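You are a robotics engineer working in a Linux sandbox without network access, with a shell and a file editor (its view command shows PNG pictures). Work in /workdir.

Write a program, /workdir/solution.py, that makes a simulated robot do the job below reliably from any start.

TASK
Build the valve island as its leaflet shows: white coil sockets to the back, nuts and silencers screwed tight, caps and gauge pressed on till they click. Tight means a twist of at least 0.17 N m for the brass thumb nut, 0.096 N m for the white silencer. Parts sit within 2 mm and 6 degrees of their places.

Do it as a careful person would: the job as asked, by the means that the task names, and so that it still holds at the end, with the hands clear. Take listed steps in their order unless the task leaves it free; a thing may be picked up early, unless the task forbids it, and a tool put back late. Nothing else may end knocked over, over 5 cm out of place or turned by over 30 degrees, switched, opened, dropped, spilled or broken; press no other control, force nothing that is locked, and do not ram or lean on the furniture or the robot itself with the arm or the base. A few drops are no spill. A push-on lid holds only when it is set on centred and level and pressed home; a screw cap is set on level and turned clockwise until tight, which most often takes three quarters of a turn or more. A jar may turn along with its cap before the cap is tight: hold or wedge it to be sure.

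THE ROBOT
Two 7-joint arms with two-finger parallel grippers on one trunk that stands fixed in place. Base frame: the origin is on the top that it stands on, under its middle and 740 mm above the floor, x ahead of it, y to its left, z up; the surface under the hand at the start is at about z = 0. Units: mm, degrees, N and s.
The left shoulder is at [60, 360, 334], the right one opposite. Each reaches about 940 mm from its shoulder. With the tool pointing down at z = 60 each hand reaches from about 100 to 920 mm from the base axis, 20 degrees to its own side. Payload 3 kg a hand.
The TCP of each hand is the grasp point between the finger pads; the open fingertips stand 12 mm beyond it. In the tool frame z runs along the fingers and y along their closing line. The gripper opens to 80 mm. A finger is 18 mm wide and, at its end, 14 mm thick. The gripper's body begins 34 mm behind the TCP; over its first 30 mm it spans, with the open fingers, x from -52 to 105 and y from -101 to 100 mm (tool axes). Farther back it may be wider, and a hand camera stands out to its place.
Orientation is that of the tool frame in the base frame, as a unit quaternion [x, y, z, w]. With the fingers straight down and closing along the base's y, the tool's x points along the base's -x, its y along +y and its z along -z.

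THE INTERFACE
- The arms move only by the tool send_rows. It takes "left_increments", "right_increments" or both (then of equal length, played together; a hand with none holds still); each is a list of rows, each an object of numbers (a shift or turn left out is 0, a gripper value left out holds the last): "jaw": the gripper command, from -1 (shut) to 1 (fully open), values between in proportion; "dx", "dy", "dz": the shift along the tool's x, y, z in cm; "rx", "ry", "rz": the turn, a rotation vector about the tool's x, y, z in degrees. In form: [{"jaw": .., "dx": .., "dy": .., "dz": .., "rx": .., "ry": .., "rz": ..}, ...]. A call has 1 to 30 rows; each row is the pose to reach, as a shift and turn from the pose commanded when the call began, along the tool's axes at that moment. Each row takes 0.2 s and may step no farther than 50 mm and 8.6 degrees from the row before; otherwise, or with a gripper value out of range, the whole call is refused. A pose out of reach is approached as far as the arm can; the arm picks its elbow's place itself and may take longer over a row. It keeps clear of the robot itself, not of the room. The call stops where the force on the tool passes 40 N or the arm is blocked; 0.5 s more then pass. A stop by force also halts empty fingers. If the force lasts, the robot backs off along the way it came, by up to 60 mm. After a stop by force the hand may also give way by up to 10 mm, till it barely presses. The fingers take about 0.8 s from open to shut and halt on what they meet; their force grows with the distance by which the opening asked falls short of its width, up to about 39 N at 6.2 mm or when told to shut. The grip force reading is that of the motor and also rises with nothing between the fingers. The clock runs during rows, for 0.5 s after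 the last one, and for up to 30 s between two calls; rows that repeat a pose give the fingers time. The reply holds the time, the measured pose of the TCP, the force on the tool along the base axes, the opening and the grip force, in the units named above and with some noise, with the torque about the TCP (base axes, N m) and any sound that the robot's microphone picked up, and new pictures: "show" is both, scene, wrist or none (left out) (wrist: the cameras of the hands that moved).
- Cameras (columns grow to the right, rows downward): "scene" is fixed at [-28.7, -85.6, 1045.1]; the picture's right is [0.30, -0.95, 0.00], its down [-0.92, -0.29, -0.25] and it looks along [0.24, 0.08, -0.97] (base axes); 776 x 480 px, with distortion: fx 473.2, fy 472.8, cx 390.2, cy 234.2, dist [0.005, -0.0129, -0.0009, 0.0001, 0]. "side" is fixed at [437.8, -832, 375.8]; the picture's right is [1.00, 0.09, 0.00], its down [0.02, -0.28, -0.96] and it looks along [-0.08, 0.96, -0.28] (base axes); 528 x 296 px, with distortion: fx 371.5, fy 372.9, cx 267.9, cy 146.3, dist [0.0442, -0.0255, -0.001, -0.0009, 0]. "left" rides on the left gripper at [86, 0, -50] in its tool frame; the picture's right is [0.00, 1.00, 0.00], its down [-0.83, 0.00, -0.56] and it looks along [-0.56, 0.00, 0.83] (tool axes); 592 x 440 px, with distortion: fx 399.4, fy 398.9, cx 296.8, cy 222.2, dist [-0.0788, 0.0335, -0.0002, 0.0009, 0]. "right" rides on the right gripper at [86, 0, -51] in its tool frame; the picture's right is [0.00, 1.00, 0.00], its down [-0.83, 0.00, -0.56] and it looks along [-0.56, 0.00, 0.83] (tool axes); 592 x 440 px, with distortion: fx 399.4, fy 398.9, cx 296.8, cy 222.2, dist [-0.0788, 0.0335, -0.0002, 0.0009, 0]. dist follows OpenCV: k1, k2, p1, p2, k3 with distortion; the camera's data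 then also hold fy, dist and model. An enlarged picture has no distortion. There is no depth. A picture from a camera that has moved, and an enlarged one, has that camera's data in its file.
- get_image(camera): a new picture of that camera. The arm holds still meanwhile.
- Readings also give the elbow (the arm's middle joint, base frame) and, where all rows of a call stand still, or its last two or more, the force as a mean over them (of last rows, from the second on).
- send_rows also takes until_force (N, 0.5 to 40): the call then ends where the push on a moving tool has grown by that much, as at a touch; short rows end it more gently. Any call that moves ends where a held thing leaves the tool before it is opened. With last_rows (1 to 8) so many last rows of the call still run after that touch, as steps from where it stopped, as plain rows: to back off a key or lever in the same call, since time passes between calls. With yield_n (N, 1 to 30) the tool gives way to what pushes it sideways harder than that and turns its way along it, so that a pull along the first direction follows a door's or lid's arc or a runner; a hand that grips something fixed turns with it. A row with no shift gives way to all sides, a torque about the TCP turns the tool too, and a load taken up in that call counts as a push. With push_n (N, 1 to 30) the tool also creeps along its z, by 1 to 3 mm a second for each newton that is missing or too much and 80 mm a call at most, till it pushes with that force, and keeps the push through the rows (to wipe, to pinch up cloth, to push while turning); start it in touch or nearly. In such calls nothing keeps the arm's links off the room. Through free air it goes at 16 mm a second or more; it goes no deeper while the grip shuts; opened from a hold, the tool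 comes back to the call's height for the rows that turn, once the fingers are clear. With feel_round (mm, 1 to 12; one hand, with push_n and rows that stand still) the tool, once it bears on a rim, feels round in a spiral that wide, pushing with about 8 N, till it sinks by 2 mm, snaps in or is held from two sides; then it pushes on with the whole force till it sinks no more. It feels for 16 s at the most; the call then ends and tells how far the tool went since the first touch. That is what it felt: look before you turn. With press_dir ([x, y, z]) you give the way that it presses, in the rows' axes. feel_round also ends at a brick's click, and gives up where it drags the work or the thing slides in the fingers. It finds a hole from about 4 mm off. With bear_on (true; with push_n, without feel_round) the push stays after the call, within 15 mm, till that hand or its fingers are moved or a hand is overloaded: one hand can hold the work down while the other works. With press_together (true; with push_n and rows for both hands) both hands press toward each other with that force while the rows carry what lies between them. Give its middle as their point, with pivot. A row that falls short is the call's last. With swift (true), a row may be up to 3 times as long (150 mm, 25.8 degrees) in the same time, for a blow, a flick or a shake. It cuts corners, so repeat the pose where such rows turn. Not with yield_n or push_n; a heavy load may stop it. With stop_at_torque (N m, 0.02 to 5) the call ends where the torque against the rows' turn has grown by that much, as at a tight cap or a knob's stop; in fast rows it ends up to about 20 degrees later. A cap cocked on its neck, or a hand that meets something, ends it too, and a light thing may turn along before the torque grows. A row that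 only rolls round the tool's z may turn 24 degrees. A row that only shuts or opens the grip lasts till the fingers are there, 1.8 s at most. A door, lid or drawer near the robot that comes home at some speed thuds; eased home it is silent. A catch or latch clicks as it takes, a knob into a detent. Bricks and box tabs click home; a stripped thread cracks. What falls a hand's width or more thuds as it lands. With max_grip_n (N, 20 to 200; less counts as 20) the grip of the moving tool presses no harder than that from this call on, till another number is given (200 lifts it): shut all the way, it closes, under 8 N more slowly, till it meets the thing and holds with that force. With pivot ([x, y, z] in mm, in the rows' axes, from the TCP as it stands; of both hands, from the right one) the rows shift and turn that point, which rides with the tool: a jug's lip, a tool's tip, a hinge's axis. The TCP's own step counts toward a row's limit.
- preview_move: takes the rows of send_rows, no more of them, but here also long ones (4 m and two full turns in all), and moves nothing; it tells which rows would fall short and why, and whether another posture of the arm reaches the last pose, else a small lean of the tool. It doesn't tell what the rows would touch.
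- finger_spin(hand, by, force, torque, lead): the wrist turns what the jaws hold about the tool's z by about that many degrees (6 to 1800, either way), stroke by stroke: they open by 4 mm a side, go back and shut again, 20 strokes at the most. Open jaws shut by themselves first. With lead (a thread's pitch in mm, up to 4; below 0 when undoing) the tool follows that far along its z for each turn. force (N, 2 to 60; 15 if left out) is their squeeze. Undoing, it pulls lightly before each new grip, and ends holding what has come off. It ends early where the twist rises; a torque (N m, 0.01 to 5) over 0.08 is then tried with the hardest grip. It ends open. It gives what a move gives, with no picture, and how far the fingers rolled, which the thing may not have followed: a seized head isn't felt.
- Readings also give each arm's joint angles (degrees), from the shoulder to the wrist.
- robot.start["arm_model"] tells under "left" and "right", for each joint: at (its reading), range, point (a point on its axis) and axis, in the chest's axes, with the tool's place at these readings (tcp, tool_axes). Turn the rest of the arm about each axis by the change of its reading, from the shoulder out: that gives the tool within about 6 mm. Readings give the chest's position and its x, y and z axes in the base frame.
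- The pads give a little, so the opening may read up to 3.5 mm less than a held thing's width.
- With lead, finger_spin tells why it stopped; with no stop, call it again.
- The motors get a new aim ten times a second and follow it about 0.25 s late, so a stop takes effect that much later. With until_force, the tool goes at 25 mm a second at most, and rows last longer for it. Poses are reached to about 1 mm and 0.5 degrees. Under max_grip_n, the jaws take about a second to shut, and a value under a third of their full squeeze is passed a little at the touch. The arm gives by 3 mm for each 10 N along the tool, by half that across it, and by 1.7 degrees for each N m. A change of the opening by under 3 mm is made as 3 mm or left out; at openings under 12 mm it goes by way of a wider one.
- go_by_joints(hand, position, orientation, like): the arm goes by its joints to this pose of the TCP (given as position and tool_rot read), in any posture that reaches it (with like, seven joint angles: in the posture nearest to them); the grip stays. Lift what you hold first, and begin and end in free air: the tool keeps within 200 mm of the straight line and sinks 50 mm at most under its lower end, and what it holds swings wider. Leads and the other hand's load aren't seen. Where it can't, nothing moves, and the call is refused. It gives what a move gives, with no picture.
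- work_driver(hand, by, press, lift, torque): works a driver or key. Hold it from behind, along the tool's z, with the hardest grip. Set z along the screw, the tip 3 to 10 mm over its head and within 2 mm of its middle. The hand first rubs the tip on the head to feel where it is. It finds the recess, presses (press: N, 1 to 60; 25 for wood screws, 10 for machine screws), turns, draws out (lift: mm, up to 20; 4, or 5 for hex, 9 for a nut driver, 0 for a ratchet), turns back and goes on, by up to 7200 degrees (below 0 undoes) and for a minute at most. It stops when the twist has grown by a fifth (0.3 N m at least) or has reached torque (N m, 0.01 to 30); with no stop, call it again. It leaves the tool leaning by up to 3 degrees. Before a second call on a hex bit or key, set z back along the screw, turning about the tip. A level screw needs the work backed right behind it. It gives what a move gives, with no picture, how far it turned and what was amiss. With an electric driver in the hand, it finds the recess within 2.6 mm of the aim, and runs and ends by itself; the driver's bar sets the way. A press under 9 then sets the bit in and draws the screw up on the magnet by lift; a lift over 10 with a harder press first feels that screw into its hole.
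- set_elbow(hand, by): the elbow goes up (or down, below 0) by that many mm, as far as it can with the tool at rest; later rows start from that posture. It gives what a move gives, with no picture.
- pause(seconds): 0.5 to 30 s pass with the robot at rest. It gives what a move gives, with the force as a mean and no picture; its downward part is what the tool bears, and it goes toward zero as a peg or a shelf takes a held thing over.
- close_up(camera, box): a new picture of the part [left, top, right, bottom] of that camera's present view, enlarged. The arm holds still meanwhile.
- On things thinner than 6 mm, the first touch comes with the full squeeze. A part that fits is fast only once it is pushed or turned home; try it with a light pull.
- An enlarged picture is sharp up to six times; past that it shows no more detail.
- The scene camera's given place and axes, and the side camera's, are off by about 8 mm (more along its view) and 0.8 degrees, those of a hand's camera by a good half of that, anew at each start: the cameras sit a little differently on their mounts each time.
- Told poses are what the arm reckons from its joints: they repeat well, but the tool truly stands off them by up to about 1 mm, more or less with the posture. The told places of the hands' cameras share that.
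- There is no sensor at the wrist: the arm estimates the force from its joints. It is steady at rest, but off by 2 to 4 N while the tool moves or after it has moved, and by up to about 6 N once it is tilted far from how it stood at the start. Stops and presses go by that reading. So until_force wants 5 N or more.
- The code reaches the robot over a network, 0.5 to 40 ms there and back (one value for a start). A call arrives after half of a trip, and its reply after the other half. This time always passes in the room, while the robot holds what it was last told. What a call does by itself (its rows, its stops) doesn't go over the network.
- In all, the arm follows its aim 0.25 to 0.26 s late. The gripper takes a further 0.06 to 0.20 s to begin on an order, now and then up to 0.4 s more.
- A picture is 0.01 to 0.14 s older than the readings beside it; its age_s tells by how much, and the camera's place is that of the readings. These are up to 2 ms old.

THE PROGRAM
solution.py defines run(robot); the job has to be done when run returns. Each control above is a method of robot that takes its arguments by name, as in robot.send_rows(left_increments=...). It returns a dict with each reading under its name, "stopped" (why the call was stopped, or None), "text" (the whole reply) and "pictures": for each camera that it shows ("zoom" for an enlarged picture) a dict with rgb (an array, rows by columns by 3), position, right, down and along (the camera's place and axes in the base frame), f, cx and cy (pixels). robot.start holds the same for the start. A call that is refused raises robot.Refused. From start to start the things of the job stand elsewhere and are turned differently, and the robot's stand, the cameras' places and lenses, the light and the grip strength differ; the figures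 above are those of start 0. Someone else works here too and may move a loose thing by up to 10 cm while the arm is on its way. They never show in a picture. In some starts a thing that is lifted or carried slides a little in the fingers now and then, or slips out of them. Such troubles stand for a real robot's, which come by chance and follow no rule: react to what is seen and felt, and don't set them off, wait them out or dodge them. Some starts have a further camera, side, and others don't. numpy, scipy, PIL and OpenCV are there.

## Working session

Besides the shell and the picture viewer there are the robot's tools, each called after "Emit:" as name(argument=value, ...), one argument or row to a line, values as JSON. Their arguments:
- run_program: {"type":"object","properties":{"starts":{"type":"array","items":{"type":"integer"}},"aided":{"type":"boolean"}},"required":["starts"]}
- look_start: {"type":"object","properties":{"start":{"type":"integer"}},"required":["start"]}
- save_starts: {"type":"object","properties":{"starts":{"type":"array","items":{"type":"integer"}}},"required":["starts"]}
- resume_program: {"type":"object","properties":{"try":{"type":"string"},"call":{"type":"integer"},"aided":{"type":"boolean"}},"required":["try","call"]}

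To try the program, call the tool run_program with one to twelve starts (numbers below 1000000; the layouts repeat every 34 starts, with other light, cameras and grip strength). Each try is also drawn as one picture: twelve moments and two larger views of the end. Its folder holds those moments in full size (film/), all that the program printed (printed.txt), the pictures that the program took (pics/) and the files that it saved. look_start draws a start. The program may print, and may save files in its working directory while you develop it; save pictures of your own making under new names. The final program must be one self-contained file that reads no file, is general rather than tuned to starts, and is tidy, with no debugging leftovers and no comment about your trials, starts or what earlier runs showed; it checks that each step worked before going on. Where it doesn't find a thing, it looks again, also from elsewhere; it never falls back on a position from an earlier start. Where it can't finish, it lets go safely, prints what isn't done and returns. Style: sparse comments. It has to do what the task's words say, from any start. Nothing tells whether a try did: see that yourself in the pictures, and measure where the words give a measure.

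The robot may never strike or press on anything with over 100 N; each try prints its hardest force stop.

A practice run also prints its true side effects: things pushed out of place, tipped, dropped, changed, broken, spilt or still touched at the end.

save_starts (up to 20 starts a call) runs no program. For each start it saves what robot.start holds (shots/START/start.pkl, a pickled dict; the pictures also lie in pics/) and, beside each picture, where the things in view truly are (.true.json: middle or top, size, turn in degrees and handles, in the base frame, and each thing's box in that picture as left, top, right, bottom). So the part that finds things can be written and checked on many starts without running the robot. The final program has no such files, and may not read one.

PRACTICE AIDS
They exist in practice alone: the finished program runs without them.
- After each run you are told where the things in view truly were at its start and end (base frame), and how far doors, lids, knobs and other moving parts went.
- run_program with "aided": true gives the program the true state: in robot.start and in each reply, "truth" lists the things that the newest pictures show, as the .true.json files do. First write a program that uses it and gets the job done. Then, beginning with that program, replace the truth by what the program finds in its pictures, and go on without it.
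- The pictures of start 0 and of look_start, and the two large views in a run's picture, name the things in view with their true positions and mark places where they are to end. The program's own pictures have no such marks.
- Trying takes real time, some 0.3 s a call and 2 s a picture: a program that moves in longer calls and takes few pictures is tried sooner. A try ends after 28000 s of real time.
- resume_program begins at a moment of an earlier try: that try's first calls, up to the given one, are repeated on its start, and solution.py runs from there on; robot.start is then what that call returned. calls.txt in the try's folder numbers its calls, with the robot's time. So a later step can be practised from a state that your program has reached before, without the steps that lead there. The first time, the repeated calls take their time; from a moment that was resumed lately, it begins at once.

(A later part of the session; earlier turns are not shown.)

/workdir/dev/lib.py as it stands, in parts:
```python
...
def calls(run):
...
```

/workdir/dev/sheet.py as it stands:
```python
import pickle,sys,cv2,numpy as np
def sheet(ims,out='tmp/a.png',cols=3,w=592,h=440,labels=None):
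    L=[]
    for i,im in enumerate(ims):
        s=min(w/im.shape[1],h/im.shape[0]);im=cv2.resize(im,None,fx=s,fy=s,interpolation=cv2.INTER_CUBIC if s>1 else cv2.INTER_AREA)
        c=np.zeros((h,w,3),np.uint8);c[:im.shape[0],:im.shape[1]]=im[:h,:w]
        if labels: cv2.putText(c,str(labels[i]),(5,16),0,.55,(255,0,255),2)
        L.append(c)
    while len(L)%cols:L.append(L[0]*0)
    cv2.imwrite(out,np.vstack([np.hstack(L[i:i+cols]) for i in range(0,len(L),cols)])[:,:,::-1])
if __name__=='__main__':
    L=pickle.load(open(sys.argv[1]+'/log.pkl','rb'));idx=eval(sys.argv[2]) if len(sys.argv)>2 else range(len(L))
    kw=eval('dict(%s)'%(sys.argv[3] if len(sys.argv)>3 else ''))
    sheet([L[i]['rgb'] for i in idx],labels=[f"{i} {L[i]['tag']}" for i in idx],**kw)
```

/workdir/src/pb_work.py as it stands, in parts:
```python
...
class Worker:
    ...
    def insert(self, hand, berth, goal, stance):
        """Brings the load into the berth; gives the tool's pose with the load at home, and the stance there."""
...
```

Emit:
run_program(
  starts=[1,2,4,6,17,27,0,3,7,9,12,16],
)

```text
start 1: the program ran to its end; ended at 3806 s after 1422 calls; force stops 1, the hardest at 40 N; side effects: none; picture: runs/009_start1/film.png
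truly, at the start (base frame, mm): orange seal plate middle [357.0, 367.0, 17.0], turned -105.0 degrees; orange seal plate middle [343.0, 317.0, 17.0], turned -105.0 degrees; orange seal plate middle [330.0, 266.0, 17.0], turned -105.0 degrees; orange seal plate middle [316.0, 216.0, 17.0], turned -105.0 degrees; blue valve middle [90.0, 176.0, 35.0], turned 2.0 degrees; red valve middle [581.0, 301.0, 35.0], turned 44.0 degrees; green valve middle [133.0, 64.0, 35.0], turned 137.0 degrees; black blanking block middle [231.0, 402.0, 16.0], turned 105.0 degrees; clamp bar middle [404.0, 274.0, 18.0], turned -105.0 degrees; solenoid coil middle [180.0, -58.0, 14.0], turned -57.0 degrees; solenoid coil middle [291.0, -215.0, 14.0], turned -118.0 degrees; solenoid coil middle [286.0, -398.0, 14.0], turned 135.0 degrees; brass thumb nut middle [428.0, 48.0, 8.0], turned -78.0 degrees; brass thumb nut middle [132.0, -115.0, 8.0], turned -59.0 degrees; yellow coil cap middle [409.0, -55.0, 7.0], turned -116.0 degrees; yellow coil cap middle [283.0, -172.0, 7.0], turned -104.0 degrees
truly, at the end (base frame, mm): orange seal plate middle [293.0, -21.0, 31.0], turned 89.0 degrees; orange seal plate middle [293.0, 13.0, 31.0], turned -90.0 degrees; orange seal plate middle [293.0, 47.0, 31.0], turned -90.0 degrees; orange seal plate middle [293.0, 81.0, 31.0], turned -89.0 degrees; blue valve middle [293.0, 81.0, 68.0], turned -90.0 degrees; red valve middle [293.0, 47.0, 68.0], turned -90.0 degrees; green valve middle [302.0, -18.0, 73.0], turned -99.0 degrees; black blanking block middle [293.0, 13.0, 49.0], turned 90.0 degrees; clamp bar middle [295.0, 33.0, 80.0], turned -79.0 degrees; solenoid coil middle [180.0, -58.0, 14.0], turned -57.0 degrees; solenoid coil middle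 [291.0, -215.0, 14.0], turned -118.0 degrees; solenoid coil middle [286.0, -398.0, 14.0], turned 135.0 degrees; brass thumb nut middle [278.0, 118.0, 77.0], turned -146.0 degrees; brass thumb nut middle [277.0, 118.0, 92.0], turned 60.0 degrees; yellow coil cap middle [409.0, -55.0, 7.0], turned -116.0 degrees; yellow coil cap middle [283.0, -172.0, 7.0], turned -104.0 degrees
block: go_by_joints was refused: it found no way there; nothing moved
block: the arm cannot go down there
block: go_by_joints was refused: it found no way there; nothing moved
block: the block is not home
blue valve: the blue valve slipped out of the fingers
nut: the nut does not get tight
nut: the nut is not home
nut: the nut slipped out of the fingers
nut: no free way for the arm
nut: no free way for the arm
nut: no free way for the arm
nut: no free way for the arm
nut: no free way for the arm
nut: the nut slipped out of the fingers
nut: the nut does not get tight
nut: the nut is not where it was
No nut was found.
FAILED nut
silencer: the silencer does not go in
silencer: the silencer does not go in
silencer: the silencer does not go in
silencer: the silencer does not go in
silencer: the silencer does not go in
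silencer: the silencer does not go in
wall 6904 cpu 195

start 2: the program ran to its end; ended at 4292 s after 1367 calls; force stops 1, the hardest at 40 N; side effects: none; picture: runs/009_start2/film.png
truly, at the start (base frame, mm): orange seal plate middle [399.0, 500.0, 17.0], turned -91.0 degrees; orange seal plate middle [398.0, 448.0, 17.0], turned -91.0 degrees; orange seal plate middle [397.0, 396.0, 17.0], turned -91.0 degrees; orange seal plate middle [396.0, 344.0, 17.0], turned -91.0 degrees; blue valve middle [193.0, 602.0, 35.0], turned 100.0 degrees; red valve middle [204.0, 526.0, 35.0], turned -51.0 degrees; green valve middle [462.0, 254.0, 35.0], turned -90.0 degrees; black blanking block middle [267.0, 309.0, 16.0], turned -175.0 degrees; clamp bar middle [468.0, 421.0, 18.0], turned -91.0 degrees; solenoid coil middle [172.0, -61.0, 14.0], turned -100.0 degrees; solenoid coil middle [276.0, -172.0, 14.0], turned -126.0 degrees; solenoid coil middle [161.0, -171.0, 14.0], turned -144.0 degrees; brass thumb nut middle [375.0, 123.0, 8.0], turned -58.0 degrees; brass thumb nut middle [120.0, -94.0, 8.0], turned 51.0 degrees; yellow coil cap middle [141.0, 95.0, 7.0], turned -113.0 degrees; yellow coil cap middle [325.0, -110.0, 7.0], turned 2.0 degrees
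truly, at the end (base frame, mm): orange seal plate middle [293.0, 147.0, 31.0], turned 90.0 degrees; orange seal plate middle [293.0, 113.0, 31.0], turned -90.0 degrees; orange seal plate middle [293.0, 79.0, 31.0], turned 90.0 degrees; orange seal plate middle [293.0, 181.0, 31.0], turned -89.0 degrees; blue valve middle [293.0, 181.0, 68.0], turned -89.0 degrees; red valve middle [293.0, 147.0, 68.0], turned -90.0 degrees; green valve middle [293.0, 79.0, 68.0], turned -89.0 degrees; black blanking block middle [292.0, 113.0, 49.0], turned 90.0 degrees; clamp bar middle [279.0, 132.0, 81.0], turned -89.0 degrees; solenoid coil middle [172.0, -61.0, 14.0], turned -100.0 degrees; solenoid coil middle [276.0, -172.0, 14.0], turned -126.0 degrees; solenoid coil middle [161.0, -171.0, 14.0], turned -144.0 degrees; brass thumb nut middle [278.0, 218.0, 77.0], turned -19.0 degrees; brass thumb nut middle [278.0, 218.0, 92.0], turned -145.0 degrees; yellow coil cap middle [141.0, 95.0, 7.0], turned -113.0 degrees; yellow coil cap middle [325.0, -110.0, 7.0], turned 2.0 degrees
red valve: the red valve does not go in
red valve: the red valve is not where it was
red valve: the arm cannot go down there
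bar: the bar is not home
nut: the nut does not get tight
nut: the nut does not get tight
nut: the nut is not home
nut: the nut slipped out of the fingers
nut: the nut was not gripped
nut: the nut is not where it was
nut: the nut does not get tight
nut: the nut is not where it was
No nut was found.
FAILED nut
silencer: the arm cannot go down there
silencer: go_by_joints was refused: it found no way there; nothing moved
silencer: go_by_joints was refused: it found no way there; nothing moved
silencer: go_by_joints was refused: it found no way there; nothing moved
silencer: the arm did not arrive (None)
silencer: go_by_joints was refused: it found no way there; nothing moved
silencer: the arm cannot go down there
silencer: go_by_joints was refused: it found no way there; nothing moved
silencer: go_by_joints was refused: it found no way there; nothing moved
silencer: the arm cannot go down there
silencer: go_by_joints was refused: it found no way there; nothing moved
silencer: go_by_joints was refused: it found no way there; nothing moved
silencer: go_by_joints was refused: it found no way there; nothing moved
silencer: go_by_joints was refused: it found no way there; nothing moved
silencer: go_by_joints was refused: it found no way there; nothing moved
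silencer: the silencer does not go in
FAILED silencer
Putting the silencer down: the arm did not arrive (stopped in row 10 (left hand): the arm was blocked; the commanded pose is now the measured one)
wall 5631 cpu 288

start 4: the program ran to its end; ended at 1763 s after 981 calls; force stops 2, the hardest at 40 N; side effects: none; picture: runs/009_start4/film.png
truly, at the start (base frame, mm): orange seal plate middle [257.0, 763.0, 17.0], turned -83.0 degrees; orange seal plate middle [263.0, 711.0, 17.0], turned -83.0 degrees; orange seal plate middle [269.0, 660.0, 17.0], turned -83.0 degrees; orange seal plate middle [275.0, 608.0, 17.0], turned -83.0 degrees; blue valve middle [92.0, 603.0, 35.0], turned -162.0 degrees; red valve middle [413.0, 592.0, 35.0], turned 141.0 degrees; green valve middle [236.0, 503.0, 35.0], turned 170.0 degrees; black blanking block middle [362.0, 438.0, 16.0], turned -72.0 degrees; clamp bar middle [335.0, 694.0, 18.0], turned -83.0 degrees; solenoid coil middle [277.0, 217.0, 14.0], turned -103.0 degrees; solenoid coil middle [303.0, 167.0, 14.0], turned -97.0 degrees; solenoid coil middle [330.0, 109.0, 14.0], turned -50.0 degrees; brass thumb nut middle [435.0, 296.0, 8.0], turned 49.0 degrees; brass thumb nut middle [193.0, 217.0, 8.0], turned 107.0 degrees; yellow coil cap middle [366.0, 384.0, 7.0], turned 89.0 degrees; yellow coil cap middle [375.0, 158.0, 7.0], turned 92.0 degrees
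truly, at the end (base frame, mm): orange seal plate middle [292.0, 481.0, 31.0], turned -90.0 degrees; orange seal plate middle [293.0, 447.0, 31.0], turned -90.0 degrees; orange seal plate middle [269.0, 660.0, 17.0], turned -83.0 degrees; orange seal plate middle [440.0, 500.0, 3.0], turned 135.0 degrees; blue valve middle [92.0, 603.0, 35.0], turned -162.0 degrees; red valve middle [413.0, 592.0, 35.0], turned 141.0 degrees; green valve middle [236.0, 503.0, 35.0], turned 170.0 degrees; black blanking block middle [362.0, 438.0, 16.0], turned -72.0 degrees; clamp bar middle [335.0, 694.0, 18.0], turned -83.0 degrees; solenoid coil middle [277.0, 217.0, 14.0], turned -103.0 degrees; solenoid coil middle [303.0, 167.0, 14.0], turned -97.0 degrees; solenoid coil middle [330.0, 109.0, 14.0], turned -50.0 degrees; brass thumb nut middle [435.0, 296.0, 8.0], turned 49.0 degrees; brass thumb nut middle [193.0, 217.0, 8.0], turned 107.0 degrees; yellow coil cap middle [368.0, 392.0, 7.0], turned 71.0 degrees; yellow coil cap middle [375.0, 158.0, 7.0], turned 92.0 degrees
FAILED seal
silencer: the silencer does not go in
silencer: the silencer is not home
silencer: the silencer did not stay in its place
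silencer: the cap is not where it was
silencer: the silencer is not where it was
silencer: the silencer is not home
silencer: the silencer does not get tight
silencer: the silencer is not where it was
silencer: the hand met something at the cap
silencer: the hand met something at the cap
silencer: the hand met something at the cap
silencer: the hand met something at the cap
silencer: the hand met something at the cap
FAILED silencer
wall 2202 cpu 189

start 6: the program ran to its end; ended at 8463 s after 893 calls; force stops 0; side effects: none; picture: runs/009_start6/film.png
truly, at the start (base frame, mm): orange seal plate middle [286.0, 373.0, 17.0], turned -96.0 degrees; orange seal plate middle [281.0, 321.0, 17.0], turned -96.0 degrees; orange seal plate middle [276.0, 269.0, 17.0], turned -96.0 degrees; orange seal plate middle [270.0, 218.0, 17.0], turned -96.0 degrees; blue valve middle [184.0, 105.0, 35.0], turned -174.0 degrees; red valve middle [423.0, 425.0, 35.0], turned -75.0 degrees; green valve middle [471.0, 186.0, 35.0], turned -41.0 degrees; black blanking block middle [426.0, 99.0, 16.0], turned -28.0 degrees; clamp bar middle [348.0, 288.0, 18.0], turned -96.0 degrees; solenoid coil middle [272.0, -145.0, 14.0], turned -78.0 degrees; solenoid coil middle [294.0, -202.0, 14.0], turned 176.0 degrees; solenoid coil middle [209.0, -166.0, 14.0], turned -78.0 degrees; brass thumb nut middle [394.0, -12.0, 8.0], turned 70.0 degrees; brass thumb nut middle [178.0, -112.0, 8.0], turned -177.0 degrees; yellow coil cap middle [441.0, 20.0, 7.0], turned -131.0 degrees; yellow coil cap middle [334.0, -169.0, 7.0], turned 59.0 degrees
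truly, at the end (base frame, mm): orange seal plate middle [293.0, -21.0, 31.0], turned 90.0 degrees; orange seal plate middle [293.0, 47.0, 31.0], turned -90.0 degrees; orange seal plate middle [293.0, 81.0, 31.0], turned -90.0 degrees; orange seal plate middle [293.0, 13.0, 31.0], turned -91.0 degrees; blue valve middle [293.0, 81.0, 68.0], turned -89.0 degrees; red valve middle [293.0, 47.0, 68.0], turned -91.0 degrees; green valve middle [293.0, -21.0, 68.0], turned -91.0 degrees; black blanking block middle [293.0, 13.0, 49.0], turned -90.0 degrees; clamp bar middle [278.0, 31.0, 75.0], turned -90.0 degrees; solenoid coil middle [272.0, -145.0, 14.0], turned -78.0 degrees; solenoid coil middle [294.0, -202.0, 14.0], turned 176.0 degrees; solenoid coil middle [209.0, -166.0, 14.0], turned -78.0 degrees; brass thumb nut middle [278.0, 118.0, 79.0], turned 48.0 degrees; brass thumb nut middle [178.0, -112.0, 8.0], turned -177.0 degrees; yellow coil cap middle [441.0, 20.0, 7.0], turned -131.0 degrees; yellow coil cap middle [334.0, -169.0, 7.0], turned 59.0 degrees
nut: the nut does not get tight
nut: the nut does not get tight
nut: the nut does not get tight
nut: the nut does not get tight
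nut: the nut does not get tight
nut: the nut does not get tight
nut: the nut does not get tight
nut: the nut does not get tight
nut: the nut does not get tight
nut: the nut does not get tight
nut: the nut does not get tight
nut: the nut does not get tight
nut: the nut does not get tight
nut: the nut does not get tight
FAILED nut
wall 10436 cpu 133

start 17: the program ran to its end; ended at 7756 s after 1382 calls; force stops 39, the hardest at 46 N; side effects: none; picture: runs/009_start17/film.png
truly, at the start (base frame, mm): orange seal plate middle [326.0, 533.0, 17.0], turned -75.0 degrees; orange seal plate middle [340.0, 483.0, 17.0], turned -75.0 degrees; orange seal plate middle [354.0, 433.0, 17.0], turned -75.0 degrees; orange seal plate middle [368.0, 383.0, 17.0], turned -75.0 degrees; blue valve middle [224.0, 285.0, 35.0], turned -163.0 degrees; red valve middle [404.0, 147.0, 35.0], turned 161.0 degrees; green valve middle [242.0, 524.0, 35.0], turned 31.0 degrees; black blanking block middle [193.0, 205.0, 16.0], turned -66.0 degrees; clamp bar middle [415.0, 477.0, 18.0], turned -75.0 degrees; solenoid coil middle [212.0, 22.0, 14.0], turned -81.0 degrees; solenoid coil middle [304.0, -142.0, 14.0], turned -108.0 degrees; solenoid coil middle [157.0, -206.0, 14.0], turned -110.0 degrees; brass thumb nut middle [355.0, 76.0, 8.0], turned 46.0 degrees; brass thumb nut middle [356.0, -73.0, 8.0], turned 56.0 degrees; yellow coil cap middle [347.0, 158.0, 7.0], turned 51.0 degrees; yellow coil cap middle [305.0, -64.0, 7.0], turned 89.0 degrees
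truly, at the end (base frame, mm): orange seal plate middle [293.0, 147.0, 31.0], turned -90.0 degrees; orange seal plate middle [293.0, 79.0, 31.0], turned -91.0 degrees; orange seal plate middle [293.0, 113.0, 31.0], turned -90.0 degrees; orange seal plate middle [293.0, 181.0, 31.0], turned -89.0 degrees; blue valve middle [293.0, 181.0, 68.0], turned -89.0 degrees; red valve middle [293.0, 147.0, 68.0], turned -90.0 degrees; green valve middle [301.0, 82.0, 72.0], turned -98.0 degrees; black blanking block middle [293.0, 113.0, 49.0], turned -89.0 degrees; clamp bar middle [294.0, 133.0, 80.0], turned -79.0 degrees; solenoid coil middle [212.0, 22.0, 14.0], turned -81.0 degrees; solenoid coil middle [304.0, -142.0, 14.0], turned -108.0 degrees; solenoid coil middle [157.0, -206.0, 14.0], turned -110.0 degrees; brass thumb nut middle [355.0, 76.0, 8.0], turned 46.0 degrees; brass thumb nut middle [278.0, 218.0, 77.0], turned -120.0 degrees; yellow coil cap middle [344.0, 145.0, 7.0], turned 66.0 degrees; yellow coil cap middle [305.0, -64.0, 7.0], turned 89.0 degrees
seal: the seal does not sit well in the fingers
red valve: the red valve slipped out of the fingers
nut: the nut was not gripped
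nut: the nut is not where it was
nut: the nut slipped out of the fingers
nut: the nut does not get tight
nut: the nut does not get tight
nut: the nut does not get tight
nut: the nut does not get tight
nut: the nut does not get tight
nut: the nut does not get tight
nut: the nut does not get tight
nut: the nut does not get tight
nut: the nut does not get tight
nut: the nut does not get tight
nut: the nut does not get tight
FAILED nut
wall 10010 cpu 129

start 27: the program ran to its end; ended at 9424 s after 1956 calls; force stops 0; side effects: none; picture: runs/009_start27/film.png
truly, at the start (base frame, mm): orange seal plate middle [354.0, 418.0, 17.0], turned -86.0 degrees; orange seal plate middle [357.0, 366.0, 17.0], turned -86.0 degrees; orange seal plate middle [361.0, 315.0, 17.0], turned -86.0 degrees; orange seal plate middle [364.0, 263.0, 17.0], turned -86.0 degrees; blue valve middle [277.0, 230.0, 35.0], turned -11.0 degrees; red valve middle [204.0, 396.0, 35.0], turned 38.0 degrees; green valve middle [88.0, 210.0, 35.0], turned -174.0 degrees; black blanking block middle [419.0, 109.0, 16.0], turned 13.0 degrees; clamp bar middle [429.0, 345.0, 18.0], turned -86.0 degrees; solenoid coil middle [388.0, -20.0, 14.0], turned -19.0 degrees; solenoid coil middle [339.0, -160.0, 14.0], turned -119.0 degrees; solenoid coil middle [433.0, -298.0, 14.0], turned 91.0 degrees; brass thumb nut middle [469.0, 18.0, 8.0], turned -34.0 degrees; brass thumb nut middle [250.0, -163.0, 8.0], turned 103.0 degrees; yellow coil cap middle [381.0, -97.0, 7.0], turned -15.0 degrees; yellow coil cap middle [290.0, -259.0, 7.0], turned 127.0 degrees
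truly, at the end (base frame, mm): orange seal plate middle [293.0, 13.0, 31.0], turned 90.0 degrees; orange seal plate middle [292.0, 47.0, 31.0], turned 90.0 degrees; orange seal plate middle [293.0, 81.0, 31.0], turned 90.0 degrees; orange seal plate middle [292.0, -21.0, 31.0], turned -90.0 degrees; blue valve middle [293.0, 81.0, 68.0], turned -90.0 degrees; red valve middle [300.0, 41.0, 71.0], turned -74.0 degrees; green valve middle [300.0, -16.0, 71.0], turned -105.0 degrees; black blanking block middle [293.0, 13.0, 49.0], turned 91.0 degrees; clamp bar middle [292.0, 33.0, 80.0], turned -81.0 degrees; solenoid coil middle [388.0, -20.0, 14.0], turned -19.0 degrees; solenoid coil middle [339.0, -160.0, 14.0], turned -119.0 degrees; solenoid coil middle [433.0, -298.0, 14.0], turned 91.0 degrees; brass thumb nut middle [278.0, 118.0, 77.0], turned -143.0 degrees; brass thumb nut middle [250.0, -163.0, 8.0], turned 103.0 degrees; yellow coil cap middle [381.0, -97.0, 7.0], turned -15.0 degrees; yellow coil cap middle [290.0, -259.0, 7.0], turned 127.0 degrees
block: the block is not home
block: the block slipped out of the fingers
red valve: go_by_joints was refused: it found no way there; nothing moved
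red valve: go_by_joints was refused: it found no way there; nothing moved
red valve: go_by_joints was refused: it found no way there; nothing moved
red valve: go_by_joints was refused: it found no way there; nothing moved
red valve: go_by_joints was refused: it found no way there; nothing moved
green valve: go_by_joints was refused: it found no way there; nothing moved
nut: the nut does not get tight
nut: the nut does not get tight
nut: the nut does not get tight
nut: the nut does not get tight
nut: the nut does not get tight
nut: the nut does not get tight
nut: the nut does not get tight
nut: the nut does not get tight
nut: the nut does not get tight
nut: the nut does not get tight
nut: the nut does not get tight
nut: the nut does not get tight
nut: the nut does not get tight
nut: the nut does not get tight
FAILED nut
silencer: the silencer does not go in
Putting the silencer down: the silencer slipped out of the fingers
silencer: the silencer does not go in
silencer: the silencer does not go in
silencer: the silencer does not go in
silencer: the silencer does not go in
Putting the silencer down: the silencer slipped out of the fingers
silencer: the silencer does not go in
silencer: the silencer does not go in
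silencer: the silencer does not go in
silencer: the silencer does not go in
silencer: the silencer does not go in
silencer: the silencer does not go in
silencer: the silencer does not go in
silencer: the silencer does not go in
silencer: the silencer does not go in
FAILED silencer
wall 12834 cpu 248

start 0: the program ran to its end; ended at 1103 s after 642 calls; force stops 0; side effects: none; picture: runs/009_start0/film.png
truly, at the start (base frame, mm): orange seal plate middle [358.0, 360.0, 17.0], turned -89.0 degrees; orange seal plate middle [359.0, 308.0, 17.0], turned -89.0 degrees; orange seal plate middle [359.0, 256.0, 17.0], turned -89.0 degrees; orange seal plate middle [360.0, 204.0, 17.0], turned -89.0 degrees; blue valve middle [426.0, 49.0, 35.0], turned -60.0 degrees; red valve middle [191.0, 319.0, 35.0], turned 173.0 degrees; green valve middle [162.0, 233.0, 35.0], turned 72.0 degrees; black blanking block middle [507.0, 326.0, 16.0], turned -5.0 degrees; clamp bar middle [429.0, 283.0, 18.0], turned -89.0 degrees; solenoid coil middle [156.0, -100.0, 14.0], turned -110.0 degrees; solenoid coil middle [354.0, -178.0, 14.0], turned -125.0 degrees; solenoid coil middle [189.0, -304.0, 14.0], turned -111.0 degrees; brass thumb nut middle [140.0, -215.0, 8.0], turned -133.0 degrees; brass thumb nut middle [240.0, -207.0, 8.0], turned 43.0 degrees; yellow coil cap middle [203.0, -59.0, 7.0], turned 40.0 degrees; yellow coil cap middle [288.0, -224.0, 7.0], turned 79.0 degrees
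truly, at the end (base frame, mm): orange seal plate middle [293.0, -21.0, 31.0], turned 89.0 degrees; orange seal plate middle [293.0, 13.0, 31.0], turned -89.0 degrees; orange seal plate middle [293.0, 47.0, 31.0], turned -91.0 degrees; orange seal plate middle [293.0, 81.0, 31.0], turned -90.0 degrees; blue valve middle [293.0, 81.0, 68.0], turned -91.0 degrees; red valve middle [191.0, 319.0, 35.0], turned 173.0 degrees; green valve middle [162.0, 233.0, 35.0], turned 72.0 degrees; black blanking block middle [293.0, 13.0, 49.0], turned -90.0 degrees; clamp bar middle [429.0, 283.0, 18.0], turned -89.0 degrees; solenoid coil middle [156.0, -100.0, 14.0], turned -110.0 degrees; solenoid coil middle [354.0, -178.0, 14.0], turned -125.0 degrees; solenoid coil middle [189.0, -304.0, 14.0], turned -111.0 degrees; brass thumb nut middle [140.0, -215.0, 8.0], turned -133.0 degrees; brass thumb nut middle [240.0, -207.0, 8.0], turned 43.0 degrees; yellow coil cap middle [203.0, -59.0, 7.0], turned 40.0 degrees; yellow coil cap middle [288.0, -224.0, 7.0], turned 79.0 degrees
red valve: the arm cannot go down there
red valve: the arm cannot go down there
red valve: the arm cannot go down there
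red valve: the arm cannot go down there
red valve: the arm cannot go down there
red valve: the arm cannot go down there
red valve: the arm cannot go down there
red valve: the arm cannot go down there
red valve: the arm cannot go down there
red valve: the arm cannot go down there
red valve: the arm cannot go down there
red valve: the arm cannot go down there
red valve: the arm cannot go down there
red valve: the arm cannot go down there
FAILED red valve
silencer: go_by_joints was refused: it found no way there; nothing moved
silencer: the arm cannot go down there
silencer: go_by_joints was refused: it found no way there; nothing moved
silencer: the arm cannot go down there
silencer: the arm cannot go down there
silencer: the silencer slipped out of the fingers
silencer: the arm cannot go down there
silencer: the arm cannot go down there
silencer: the arm cannot go down there
silencer: the arm cannot go down there
silencer: the arm cannot go down there
silencer: the arm cannot go down there
silencer: the arm cannot go down there
FAILED silencer
silencer: the arm cannot go down there
silencer: the arm cannot go down there
silencer: the arm cannot go down there
silencer: the arm cannot go down there
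silencer: the arm cannot go down there
silencer: the arm cannot go down there
silencer: the arm cannot go down there
silencer: the arm cannot go down there
silencer: the arm cannot go down there
silencer: the arm cannot go down there
silencer: the arm cannot go down there
silencer: the arm cannot go down there
silencer: the arm cannot go down there
silencer: the arm cannot go down there
FAILED silencer
gauge: go_by_joints was refused: it found no way there; nothing moved
wall 1439 cpu 215

start 3: the program ran to its end; ended at 1066 s after 475 calls; force stops 0; side effects: none; picture: runs/009_start3/film.png
truly, at the start (base frame, mm): orange seal plate middle [280.0, 388.0, 17.0], turned -53.0 degrees; orange seal plate middle [311.0, 347.0, 17.0], turned -53.0 degrees; orange seal plate middle [343.0, 305.0, 17.0], turned -53.0 degrees; orange seal plate middle [374.0, 264.0, 17.0], turned -53.0 degrees; blue valve middle [353.0, 66.0, 35.0], turned -16.0 degrees; red valve middle [406.0, -28.0, 35.0], turned -39.0 degrees; green valve middle [151.0, 284.0, 35.0], turned 179.0 degrees; black blanking block middle [168.0, 153.0, 16.0], turned 55.0 degrees; clamp bar middle [383.0, 368.0, 18.0], turned -53.0 degrees; solenoid coil middle [332.0, -175.0, 14.0], turned -95.0 degrees; solenoid coil middle [190.0, -264.0, 14.0], turned -99.0 degrees; solenoid coil middle [256.0, -237.0, 14.0], turned 55.0 degrees; brass thumb nut middle [108.0, 2.0, 8.0], turned 125.0 degrees; brass thumb nut middle [534.0, -254.0, 8.0], turned -129.0 degrees; yellow coil cap middle [344.0, -5.0, 7.0], turned -100.0 degrees; yellow coil cap middle [473.0, -201.0, 7.0], turned 114.0 degrees
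truly, at the end (base frame, mm): orange seal plate middle [293.0, -21.0, 31.0], turned -90.0 degrees; orange seal plate middle [293.0, 13.0, 31.0], turned -91.0 degrees; orange seal plate middle [293.0, 47.0, 31.0], turned -90.0 degrees; orange seal plate middle [293.0, 81.0, 31.0], turned -91.0 degrees; blue valve middle [293.0, 81.0, 68.0], turned -90.0 degrees; red valve middle [293.0, 47.0, 68.0], turned -89.0 degrees; green valve middle [151.0, 284.0, 35.0], turned 179.0 degrees; black blanking block middle [293.0, 13.0, 49.0], turned 90.0 degrees; clamp bar middle [383.0, 368.0, 18.0], turned -53.0 degrees; solenoid coil middle [332.0, -175.0, 14.0], turned -95.0 degrees; solenoid coil middle [190.0, -264.0, 14.0], turned -99.0 degrees; solenoid coil middle [256.0, -237.0, 14.0], turned 55.0 degrees; brass thumb nut middle [108.0, 2.0, 8.0], turned 125.0 degrees; brass thumb nut middle [534.0, -254.0, 8.0], turned -129.0 degrees; yellow coil cap middle [344.0, -5.0, 7.0], turned -100.0 degrees; yellow coil cap middle [473.0, -201.0, 7.0], turned 114.0 degrees
seal: no way to set the seal down
seal: no way to set the seal down
green valve: the arm cannot go down there
green valve: the arm cannot go down there
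green valve: the arm cannot go down there
green valve: the arm cannot go down there
green valve: the arm cannot go down there
green valve: the arm cannot go down there
green valve: the arm cannot go down there
green valve: the arm cannot go down there
green valve: the arm cannot go down there
green valve: the arm cannot go down there
green valve: the arm cannot go down there
green valve: the arm cannot go down there
green valve: the arm cannot go down there
green valve: the arm cannot go down there
FAILED green valve
wall 1506 cpu 166

start 7: the program ran to its end; ended at 978 s after 505 calls; force stops 2, the hardest at 40 N; side effects: none; picture: runs/009_start7/film.png
truly, at the start (base frame, mm): orange seal plate middle [323.0, 235.0, 17.0], turned -68.0 degrees; orange seal plate middle [343.0, 186.0, 17.0], turned -68.0 degrees; orange seal plate middle [363.0, 138.0, 17.0], turned -68.0 degrees; orange seal plate middle [382.0, 90.0, 17.0], turned -68.0 degrees; blue valve middle [118.0, -59.0, 35.0], turned 19.0 degrees; red valve middle [178.0, 159.0, 35.0], turned -41.0 degrees; green valve middle [123.0, 251.0, 35.0], turned -34.0 degrees; black blanking block middle [128.0, 83.0, 16.0], turned 100.0 degrees; clamp bar middle [418.0, 189.0, 18.0], turned -68.0 degrees; solenoid coil middle [174.0, -279.0, 14.0], turned -64.0 degrees; solenoid coil middle [285.0, -335.0, 14.0], turned -123.0 degrees; solenoid coil middle [481.0, -508.0, 14.0], turned 131.0 degrees; brass thumb nut middle [244.0, -264.0, 8.0], turned -1.0 degrees; brass thumb nut middle [239.0, -411.0, 8.0], turned 92.0 degrees; yellow coil cap middle [381.0, -111.0, 7.0], turned -114.0 degrees; yellow coil cap middle [333.0, -436.0, 7.0], turned -70.0 degrees
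truly, at the end (base frame, mm): orange seal plate middle [293.0, -121.0, 31.0], turned -90.0 degrees; orange seal plate middle [293.0, -53.0, 31.0], turned -90.0 degrees; orange seal plate middle [293.0, -19.0, 31.0], turned -90.0 degrees; orange seal plate middle [293.0, -87.0, 31.0], turned -90.0 degrees; blue valve middle [293.0, -19.0, 68.0], turned -90.0 degrees; red valve middle [293.0, -53.0, 68.0], turned -90.0 degrees; green valve middle [123.0, 251.0, 35.0], turned -33.0 degrees; black blanking block middle [293.0, -87.0, 49.0], turned 90.0 degrees; clamp bar middle [418.0, 189.0, 18.0], turned -68.0 degrees; solenoid coil middle [174.0, -279.0, 14.0], turned -64.0 degrees; solenoid coil middle [285.0, -335.0, 14.0], turned -123.0 degrees; solenoid coil middle [481.0, -508.0, 14.0], turned 131.0 degrees; brass thumb nut middle [244.0, -264.0, 8.0], turned -1.0 degrees; brass thumb nut middle [239.0, -411.0, 8.0], turned 92.0 degrees; yellow coil cap middle [381.0, -111.0, 7.0], turned -114.0 degrees; yellow coil cap middle [333.0, -436.0, 7.0], turned -70.0 degrees
green valve: the arm cannot go down there
green valve: the arm cannot go down there
green valve: the arm cannot go down there
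green valve: the arm cannot go down there
green valve: go_by_joints was refused: it found no way there; nothing moved
green valve: the arm cannot go down there
green valve: the arm did not arrive (stopped (left hand): the force on the tool passed its limit at 40 N (the readings are from after the stop); the commanded pose is now the measured one)
green valve: the arm cannot go down there
green valve: the arm cannot go down there
green valve: the arm cannot go down there
green valve: go_by_joints was refused: it found no way there; nothing moved
green valve: the arm cannot go down there
green valve: the arm cannot go down there
green valve: the arm did not arrive (stopped (left hand): the force on the tool passed its limit at 40 N (the readings are from after the stop); the commanded pose is now the measured one)
FAILED green valve
silencer: the arm cannot go down there
silencer: the arm cannot go down there
silencer: the arm cannot go down there
silencer: the arm cannot go down there
silencer: the arm cannot go down there
silencer: the arm cannot go down there
silencer: the arm cannot go down there
silencer: the arm cannot go down there
silencer: the arm cannot go down there
silencer: the arm cannot go down there
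silencer: the arm cannot go down there
silencer: the arm cannot go down there
silencer: the arm cannot go down there
FAILED silencer
wall 1463 cpu 183

start 9: the program ran to its end; ended at 7550 s after 2822 calls; force stops 13, the hardest at 40 N; side effects: none; picture: runs/009_start9/film.png
truly, at the start (base frame, mm): orange seal plate middle [371.0, 344.0, 17.0], turned -103.0 degrees; orange seal plate middle [359.0, 293.0, 17.0], turned -103.0 degrees; orange seal plate middle [347.0, 242.0, 17.0], turned -103.0 degrees; orange seal plate middle [335.0, 192.0, 17.0], turned -103.0 degrees; blue valve middle [186.0, 131.0, 35.0], turned 179.0 degrees; red valve middle [194.0, 210.0, 35.0], turned 7.0 degrees; green valve middle [84.0, -6.0, 35.0], turned 176.0 degrees; black blanking block middle [64.0, 192.0, 16.0], turned -15.0 degrees; clamp bar middle [421.0, 252.0, 18.0], turned -103.0 degrees; solenoid coil middle [420.0, -11.0, 14.0], turned -48.0 degrees; solenoid coil middle [330.0, -238.0, 14.0], turned -112.0 degrees; solenoid coil middle [297.0, -381.0, 14.0], turned -110.0 degrees; brass thumb nut middle [409.0, -101.0, 8.0], turned -174.0 degrees; brass thumb nut middle [185.0, -183.0, 8.0], turned -16.0 degrees; yellow coil cap middle [150.0, -11.0, 7.0], turned -97.0 degrees; yellow coil cap middle [250.0, -309.0, 7.0], turned 108.0 degrees
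truly, at the end (base frame, mm): orange seal plate middle [293.0, -121.0, 31.0], turned 90.0 degrees; orange seal plate middle [293.0, -87.0, 31.0], turned -90.0 degrees; orange seal plate middle [293.0, -53.0, 31.0], turned -89.0 degrees; orange seal plate middle [293.0, -19.0, 31.0], turned -90.0 degrees; blue valve middle [293.0, -19.0, 68.0], turned -89.0 degrees; red valve middle [293.0, -53.0, 68.0], turned -90.0 degrees; green valve middle [293.0, -121.0, 68.0], turned -89.0 degrees; black blanking block middle [293.0, -87.0, 49.0], turned 90.0 degrees; clamp bar middle [269.0, -68.0, 80.0], turned 84.0 degrees; solenoid coil middle [420.0, -11.0, 14.0], turned -48.0 degrees; solenoid coil middle [330.0, -238.0, 14.0], turned -112.0 degrees; solenoid coil middle [297.0, -381.0, 14.0], turned -110.0 degrees; brass thumb nut middle [409.0, -101.0, 8.0], turned -174.0 degrees; brass thumb nut middle [278.0, 18.0, 77.0], turned 71.0 degrees; yellow coil cap middle [150.0, -11.0, 7.0], turned -97.0 degrees; yellow coil cap middle [250.0, -309.0, 7.0], turned 108.0 degrees
green valve: the green valve does not go in
nut: the nut was not gripped
nut: the nut is not where it was
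nut: the nut does not get tight
nut: the nut does not get tight
nut: the nut does not get tight
nut: the nut does not get tight
nut: the nut does not get tight
nut: the nut does not get tight
nut: the nut does not get tight
nut: the nut does not get tight
nut: the nut does not get tight
nut: the nut does not get tight
nut: the nut does not get tight
nut: the nut does not get tight
FAILED nut
silencer: the silencer slipped out of the fingers
wall 9206 cpu 119

start 12: the program ran to its end; ended at 1103 s after 461 calls; force stops 0; side effects: none; picture: runs/009_start12/film.png
truly, at the start (base frame, mm): orange seal plate middle [289.0, 427.0, 17.0], turned -94.0 degrees; orange seal plate middle [285.0, 375.0, 17.0], turned -94.0 degrees; orange seal plate middle [281.0, 324.0, 17.0], turned -94.0 degrees; orange seal plate middle [277.0, 272.0, 17.0], turned -94.0 degrees; blue valve middle [474.0, 399.0, 35.0], turned -176.0 degrees; red valve middle [380.0, 133.0, 35.0], turned -11.0 degrees; green valve middle [-35.0, 213.0, 35.0], turned -6.0 degrees; black blanking block middle [108.0, 178.0, 16.0], turned -7.0 degrees; clamp bar middle [353.0, 344.0, 18.0], turned -94.0 degrees; solenoid coil middle [225.0, -115.0, 14.0], turned -69.0 degrees; solenoid coil middle [140.0, -93.0, 14.0], turned -136.0 degrees; solenoid coil middle [415.0, -238.0, 14.0], turned -44.0 degrees; brass thumb nut middle [138.0, 82.0, 8.0], turned -141.0 degrees; brass thumb nut middle [64.0, -78.0, 8.0], turned 85.0 degrees; yellow coil cap middle [310.0, 86.0, 7.0], turned 95.0 degrees; yellow coil cap middle [113.0, -165.0, 7.0], turned 88.0 degrees
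truly, at the end (base frame, mm): orange seal plate middle [243.0, 29.0, 31.0], turned 90.0 degrees; orange seal plate middle [243.0, 63.0, 31.0], turned 91.0 degrees; orange seal plate middle [243.0, 97.0, 31.0], turned -90.0 degrees; orange seal plate middle [243.0, 131.0, 31.0], turned -90.0 degrees; blue valve middle [243.0, 131.0, 68.0], turned -89.0 degrees; red valve middle [243.0, 97.0, 68.0], turned -90.0 degrees; green valve middle [-35.0, 213.0, 35.0], turned -6.0 degrees; black blanking block middle [243.0, 63.0, 49.0], turned -90.0 degrees; clamp bar middle [353.0, 344.0, 18.0], turned -94.0 degrees; solenoid coil middle [225.0, -115.0, 14.0], turned -69.0 degrees; solenoid coil middle [140.0, -93.0, 14.0], turned -136.0 degrees; solenoid coil middle [415.0, -238.0, 14.0], turned -44.0 degrees; brass thumb nut middle [138.0, 82.0, 8.0], turned -141.0 degrees; brass thumb nut middle [64.0, -78.0, 8.0], turned 85.0 degrees; yellow coil cap middle [310.0, 86.0, 7.0], turned 95.0 degrees; yellow coil cap middle [113.0, -165.0, 7.0], turned 88.0 degrees
block: the arm cannot go down there
green valve: no free way for the arm
green valve: no free way for the arm
green valve: no free way for the arm
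green valve: no free way for the arm
green valve: no free way for the arm
green valve: go_by_joints was refused: it found no way there; nothing moved
green valve: no free way for the arm
green valve: no free way for the arm
green valve: go_by_joints was refused: it found no way there; nothing moved
green valve: no free way for the arm
green valve: go_by_joints was refused: it found no way there; nothing moved
green valve: no free way for the arm
green valve: go_by_joints was refused: it found no way there; nothing moved
green valve: no free way for the arm
FAILED green valve
gauge: the arm cannot go down there
gauge: the arm cannot go down there
wall 1575 cpu 197

start 16: the program ran to its end; ended at 1419 s after 701 calls; force stops 0; side effects: none; picture: runs/009_start16/film.png
truly, at the start (base frame, mm): orange seal plate middle [332.0, 482.0, 17.0], turned -93.0 degrees; orange seal plate middle [329.0, 430.0, 17.0], turned -93.0 degrees; orange seal plate middle [327.0, 378.0, 17.0], turned -93.0 degrees; orange seal plate middle [324.0, 326.0, 17.0], turned -93.0 degrees; blue valve middle [199.0, 523.0, 35.0], turned -55.0 degrees; red valve middle [358.0, 113.0, 35.0], turned 26.0 degrees; green valve middle [442.0, 253.0, 35.0], turned -74.0 degrees; black blanking block middle [136.0, 137.0, 16.0], turned -153.0 degrees; clamp bar middle [398.0, 400.0, 18.0], turned -93.0 degrees; solenoid coil middle [157.0, -42.0, 14.0], turned -107.0 degrees; solenoid coil middle [315.0, -46.0, 14.0], turned -116.0 degrees; solenoid coil middle [295.0, -136.0, 14.0], turned -78.0 degrees; brass thumb nut middle [202.0, 215.0, 8.0], turned -70.0 degrees; brass thumb nut middle [179.0, -158.0, 8.0], turned 63.0 degrees; yellow coil cap middle [124.0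, 6.0, 7.0], turned 15.0 degrees; yellow coil cap middle [357.0, -172.0, 7.0], turned 97.0 degrees
truly, at the end (base frame, mm): orange seal plate middle [293.0, 113.0, 31.0], turned 90.0 degrees; orange seal plate middle [293.0, 79.0, 31.0], turned 90.0 degrees; orange seal plate middle [293.0, 147.0, 31.0], turned 90.0 degrees; orange seal plate middle [293.0, 182.0, 31.0], turned -90.0 degrees; blue valve middle [293.0, 181.0, 68.0], turned -90.0 degrees; red valve middle [293.0, 147.0, 68.0], turned -91.0 degrees; green valve middle [293.0, 79.0, 68.0], turned -90.0 degrees; black blanking block middle [293.0, 113.0, 49.0], turned -90.0 degrees; clamp bar middle [390.0, 398.0, 18.0], turned -90.0 degrees; solenoid coil middle [157.0, -42.0, 14.0], turned -107.0 degrees; solenoid coil middle [315.0, -46.0, 14.0], turned -116.0 degrees; solenoid coil middle [295.0, -136.0, 14.0], turned -78.0 degrees; brass thumb nut middle [202.0, 215.0, 8.0], turned -70.0 degrees; brass thumb nut middle [179.0, -158.0, 8.0], turned 63.0 degrees; yellow coil cap middle [124.0, 6.0, 7.0], turned 15.0 degrees; yellow coil cap middle [357.0, -172.0, 7.0], turned 97.0 degrees
green valve: the green valve is not home
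No bar was found.
FAILED bar
silencer: the hand met something at the silencer
silencer: the hand met something at the silencer
silencer: the hand met something at the silencer
silencer: the hand met something at the silencer
silencer: the hand met something at the silencer
silencer: the hand met something at the silencer
silencer: the hand met something at the silencer
silencer: the hand met something at the silencer
silencer: the hand met something at the silencer
silencer: the hand met something at the silencer
silencer: the hand met something at the silencer
silencer: the hand met something at the silencer
silencer: the hand met something at the silencer
FAILED silencer
wall 2092 cpu 224
```

```bash
cd /workdir; cut -c1-190 runs/009_start6/dbg.txt | grep -n "" | sed -n '1,400p' | awk '/STEP bar/{f=1} f' | head -50
```

```text
238:232 STEP bar t 389.4
239:232  plan right at [348. 288.  18.] tilt 0 slant 0 0 w 16 30 lift 0.0 0.0 cost 4.87 to manifold 
240:233    > send_rows {'head pan, tilt': '[5.6, 63.3]'}
241:234    > go_by_joints {'head pan, tilt': '[5.6, 63.3]'}
242:235    > go_by_joints {'head pan, tilt': '[5.6, 63.3]'}
243:236    > go_by_joints {'head pan, tilt': '[5.6, 63.3]'}
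244:237    > go_by_joints {'head pan, tilt': '[5.6, 63.3]'}
245:239    > send_rows {'head pan, tilt': '[5.6, 63.3]'}
246:240   confirm [ 0.03  0.02 -0.05] 0.93
247:241    > send_rows {'head pan, tilt': '[5.6, 63.3]'}
248:242    > send_rows {'head pan, tilt': '[5.6, 63.3]'}
249:243    > send_rows {'head pan, tilt': '[5.6, 63.3]'}
250:244    > go_by_joints {'head pan, tilt': '[5.6, 63.3]'}
251:245    > go_by_joints {'head pan, tilt': '[5.6, 63.3]'}
252:247    > send_rows {'head pan, tilt': '[5.6, 63.3]'}
253:248    > send_rows {'head pan, tilt': '[5.6, 63.3]'}
254:249   in_hand [-0.21 -0.05 -0.25  0.02  0.12  0.  ] 0.84 op [22.7, 15.7]
255:249   drift [-0.24 -0.05 -0.18 -0.01]
256:250    > send_rows {'head pan, tilt': '[5.6, 63.3]'}
257:251    > send_rows {'head pan, tilt': '[5.6, 63.3]'}
258:251   peck 1.25
259:252    > send_rows {'head pan, tilt': '[5.6, 63.3]'}
260:253    > send_rows {'head pan, tilt': '[5.6, 63.3]'}
261:254   drift [-0.05 -0.24  0.    0.01]
262:254   verify [ 0.18  0.25  1.44  0.2  -0.73 -0.22] 0.84
263:254 STEP nut t 424.9
264:254  plan right at [394. -12.   8.] tilt 0 slant 0 0 w 24.5 38.5 lift 0.0 0.0 cost 3.63 to manifold 
265:255    > send_rows {'head pan, tilt': '[5.6, 63.3]'}
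266:256    > go_by_joints {'head pan, tilt': '[5.6, 63.3]'}
267:257    > go_by_joints {'head pan, tilt': '[5.6, 63.3]'}
268:259    > send_rows {'head pan, tilt': '[5.6, 63.3]'}
269:260   confirm [ 0.24  0.4  -1.62] 0.82
270:261    > send_rows {'head pan, tilt': '[5.6, 63.3]'}
271:262    > send_rows {'head pan, tilt': '[5.6, 63.3]'}
272:263    > send_rows {'head pan, tilt': '[5.6, 63.3]'}
273:264    > go_by_joints {'head pan, tilt': '[5.6, 63.3]'}
274:266    > send_rows {'head pan, tilt': '[5.6, 63.3]'}
275:267    > send_rows {'head pan, tilt': '[5.6, 63.3]'}
276:268   in_hand [-0.37 -0.06 -0.14  0.    0.24 -0.01] 0.84 op [22.7, 23.9]
277:268   drift [-0.07  0.41 -0.13 -0.02]
278:269    > send_rows {'head pan, tilt': '[5.6, 63.3]'}
279:270    > send_rows {'head pan, tilt': '[5.6, 63.3]'}
280:270   stop 6.49
281:270   peck 6.49
282:271    # finger_spin  [-88.41 -15.06  63.36] op 37.5 540.0 5  
283:272    > send_rows {'head pan, tilt': '[5.6, 63.3]'}
284:273    # finger_spin  [-88.01 -15.05  60.77] op 37.5 540.0 5  
285:274    > send_rows {'head pan, tilt': '[5.6, 63.3]'}
286:275    # finger_spin  [-88.11 -15.15  59.27] op 37.7 540.0 5  
287:276    > send_rows {'head pan, tilt': '[5.6, 63.3]'}
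```

```bash
cd /workdir
cat > dev/d.sh <<'E'
#!/bin/bash
# d.sh run from to : dbg lines between call numbers
grep -v "head pan" /workdir/runs/$1/dbg.txt | awk -v a=${2:-0} -v b=${3:-99999} '$1>=a && $1<=b' | sed -e 's/  */ /g' -e 's/\[ /[/g' | cut -c1-${W:-150}
E
chmod +x dev/d.sh; dev/d.sh 009_start6 270 330; python3 - <<'E'
import sys;sys.path.insert(0,'/workdir/dev')
from lib import *
C=calls('009_start6')
for i in (271,273,275,277,279,281):
    n,a,r,dt=C[i];print(i,n,a,round(dt,1),r['time_s'],r['right_wrist_torque'],r['right_wrist_force'])
print(C[271][2]['text'][:1500])
E
```

```text
270 stop 6.49
270 peck 6.49
271 # finger_spin [-88.41 -15.06 63.36] op 37.5 540.0 5 
273 # finger_spin [-88.01 -15.05 60.77] op 37.5 540.0 5 
275 # finger_spin [-88.11 -15.15 59.27] op 37.7 540.0 5 
277 # finger_spin [-88.21 -14.65 58.09] op 37.7 540.0 5 
279 # finger_spin [-87.31 -15.35 56.99] op 37.7 540.0 5 
281 # finger_spin [-88.61 -15.15 58.27] op 37.2 540.0 5 
283 # finger_spin [-89.41 -14.95 59.67] op 38.4 540.0 5 
285 # finger_spin [-88.13 -14.72 58.74] op 38.5 540.0 6 
287 # finger_spin [-88.22 -13.92 57.83] op 38.5 540.0 4 
289 # finger_spin [-88.63 -14.31 58.55] op 38.4 540.0 4 
290 TROUBLE the nut does not get tight
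292 plan right at [278. 118. 81.] tilt 0 slant 0 0 w 24.5 38.5 lift 0.0 0.0 cost 1.83 to manifold INPLACE
300 confirm [-1.48 0.46 -1. ] 0.74
303 # finger_spin [-88.58 -14.8 58.57] op 38.1 540.0 5 
305 # finger_spin [-88. -14.76 59.26] op 38.1 540.0 6 
307 # finger_spin [-88.31 -14.95 58.46] op 38.1 540.0 5 
309 # finger_spin [-87.1 -14.46 59.06] op 38.2 540.0 5 
311 # finger_spin [-88.31 -15.15 58.56] op 38.4 540.0 5 
313 # finger_spin [-88.01 -15.15 58.27] op 38.4 540.0 5 
315 # finger_spin [-87.71 -14.56 58.07] op 38.4 540.0 5 
317 # finger_spin [-88.51 -15.15 58.37] op 38.4 540.0 5 
319 # finger_spin [-88.11 -15.15 58.18] op 38.4 540.0 5 
321 # finger_spin [-88.41 -15.15 58.67] op 38.5 540.0 5 
322 TROUBLE the nut does not get tight
324 plan right at [278. 118. 81.] tilt 0 slant 0 0 w 24.5 38.5 lift 0.0 0.0 cost 1.83 to manifold INPLACE
330 confirm [-1.57 0.1 -8.14] 0.76
271 finger_spin {'hand': 'right', 'by': 540, 'force': 20, 'torque': 0.24, 'lead': 1.0} 34.7 492.8 [0.08, -0.05, 0.14] [0.2, -1.4, -0.2]
273 finger_spin {'hand': 'right', 'by': 540, 'force': 20, 'torque': 0.24, 'lead': 1.0} 30.7 534.2 [-0.03, 0.05, -0.04] [0.7, -0.6, -0.8]
275 finger_spin {'hand': 'right', 'by': 540, 'force': 20, 'torque': 0.24, 'lead': 1.0} 39.9 575.4 [-0.02, -0.01, -0.02] [0.6, -0.8, -0.5]
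277 finger_spin {'hand': 'right', 'by': 540, 'force': 20, 'torque': 0.24, 'lead': 1.0} 44.3 616.8 [0.02, 0.04, 0.08] [-0.1, -0.5, -0.3]
279 finger_spin {'hand': 'right', 'by': 540, 'force': 20, 'torque': 0.24, 'lead': 1.0} 43.7 659.2 [-0.06, 0.16, 0.21] [0.5, 0.8, 0.2]
281 finger_spin {'hand': 'right', 'by': 540, 'force': 20, 'torque': 0.24, 'lead': 1.0} 48.3 704.1 [-0.1, 0.18, 0.09] [0.1, -0.5, -1.2]
time_s: 492.8
left_position: [319.8, 470.4, 619.6]
left_tool_rot: [-0.001, 1.0, -0.001, 0.001]
left_wrist_force: [2.5, -1.5, -0.3]
left_mean force: [2.49, -1.53, -0.33]
left_wrist_torque: [-0.1, -0.07, -0.02]
left_opening: 22.7
left_gripper_force: 0.0
left_joint angles: [-5.4, -41.8, -8.9, 112.4, -6.2, 108.8, -13.9]
left_elbow: [-89.8, 358.8, 624.1]
right_position: [277.5, 118.4, 91.5]
right_tool_rot: [-0.609, 0.793, -0.003, 0.003]
right_wrist_force: [0.2, -1.4, -0.2]
right_mean force: [0.15, -1.42, -0.25]
right_wrist_torque: [0.08, -0.05, 0.14]
right_opening: 37.5
right_gripper_force: 0.2
right_joint angles: [56.7, 20.6, 8.3, 132.2, -7.5, 27.4, -4.0]
right_elbow: [153.0, -197.0, 601.1]
chest position: [-0.0, 0.0, 334.1]
chest axes: [[1.0, 0.0, 0.0], [0.0, 1.0, 0.0], [0.0, 0.0, 1.0]]
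head pan, tilt: [5.6, 63.3]
fingers rolled: 540.0
strokes: 5
```

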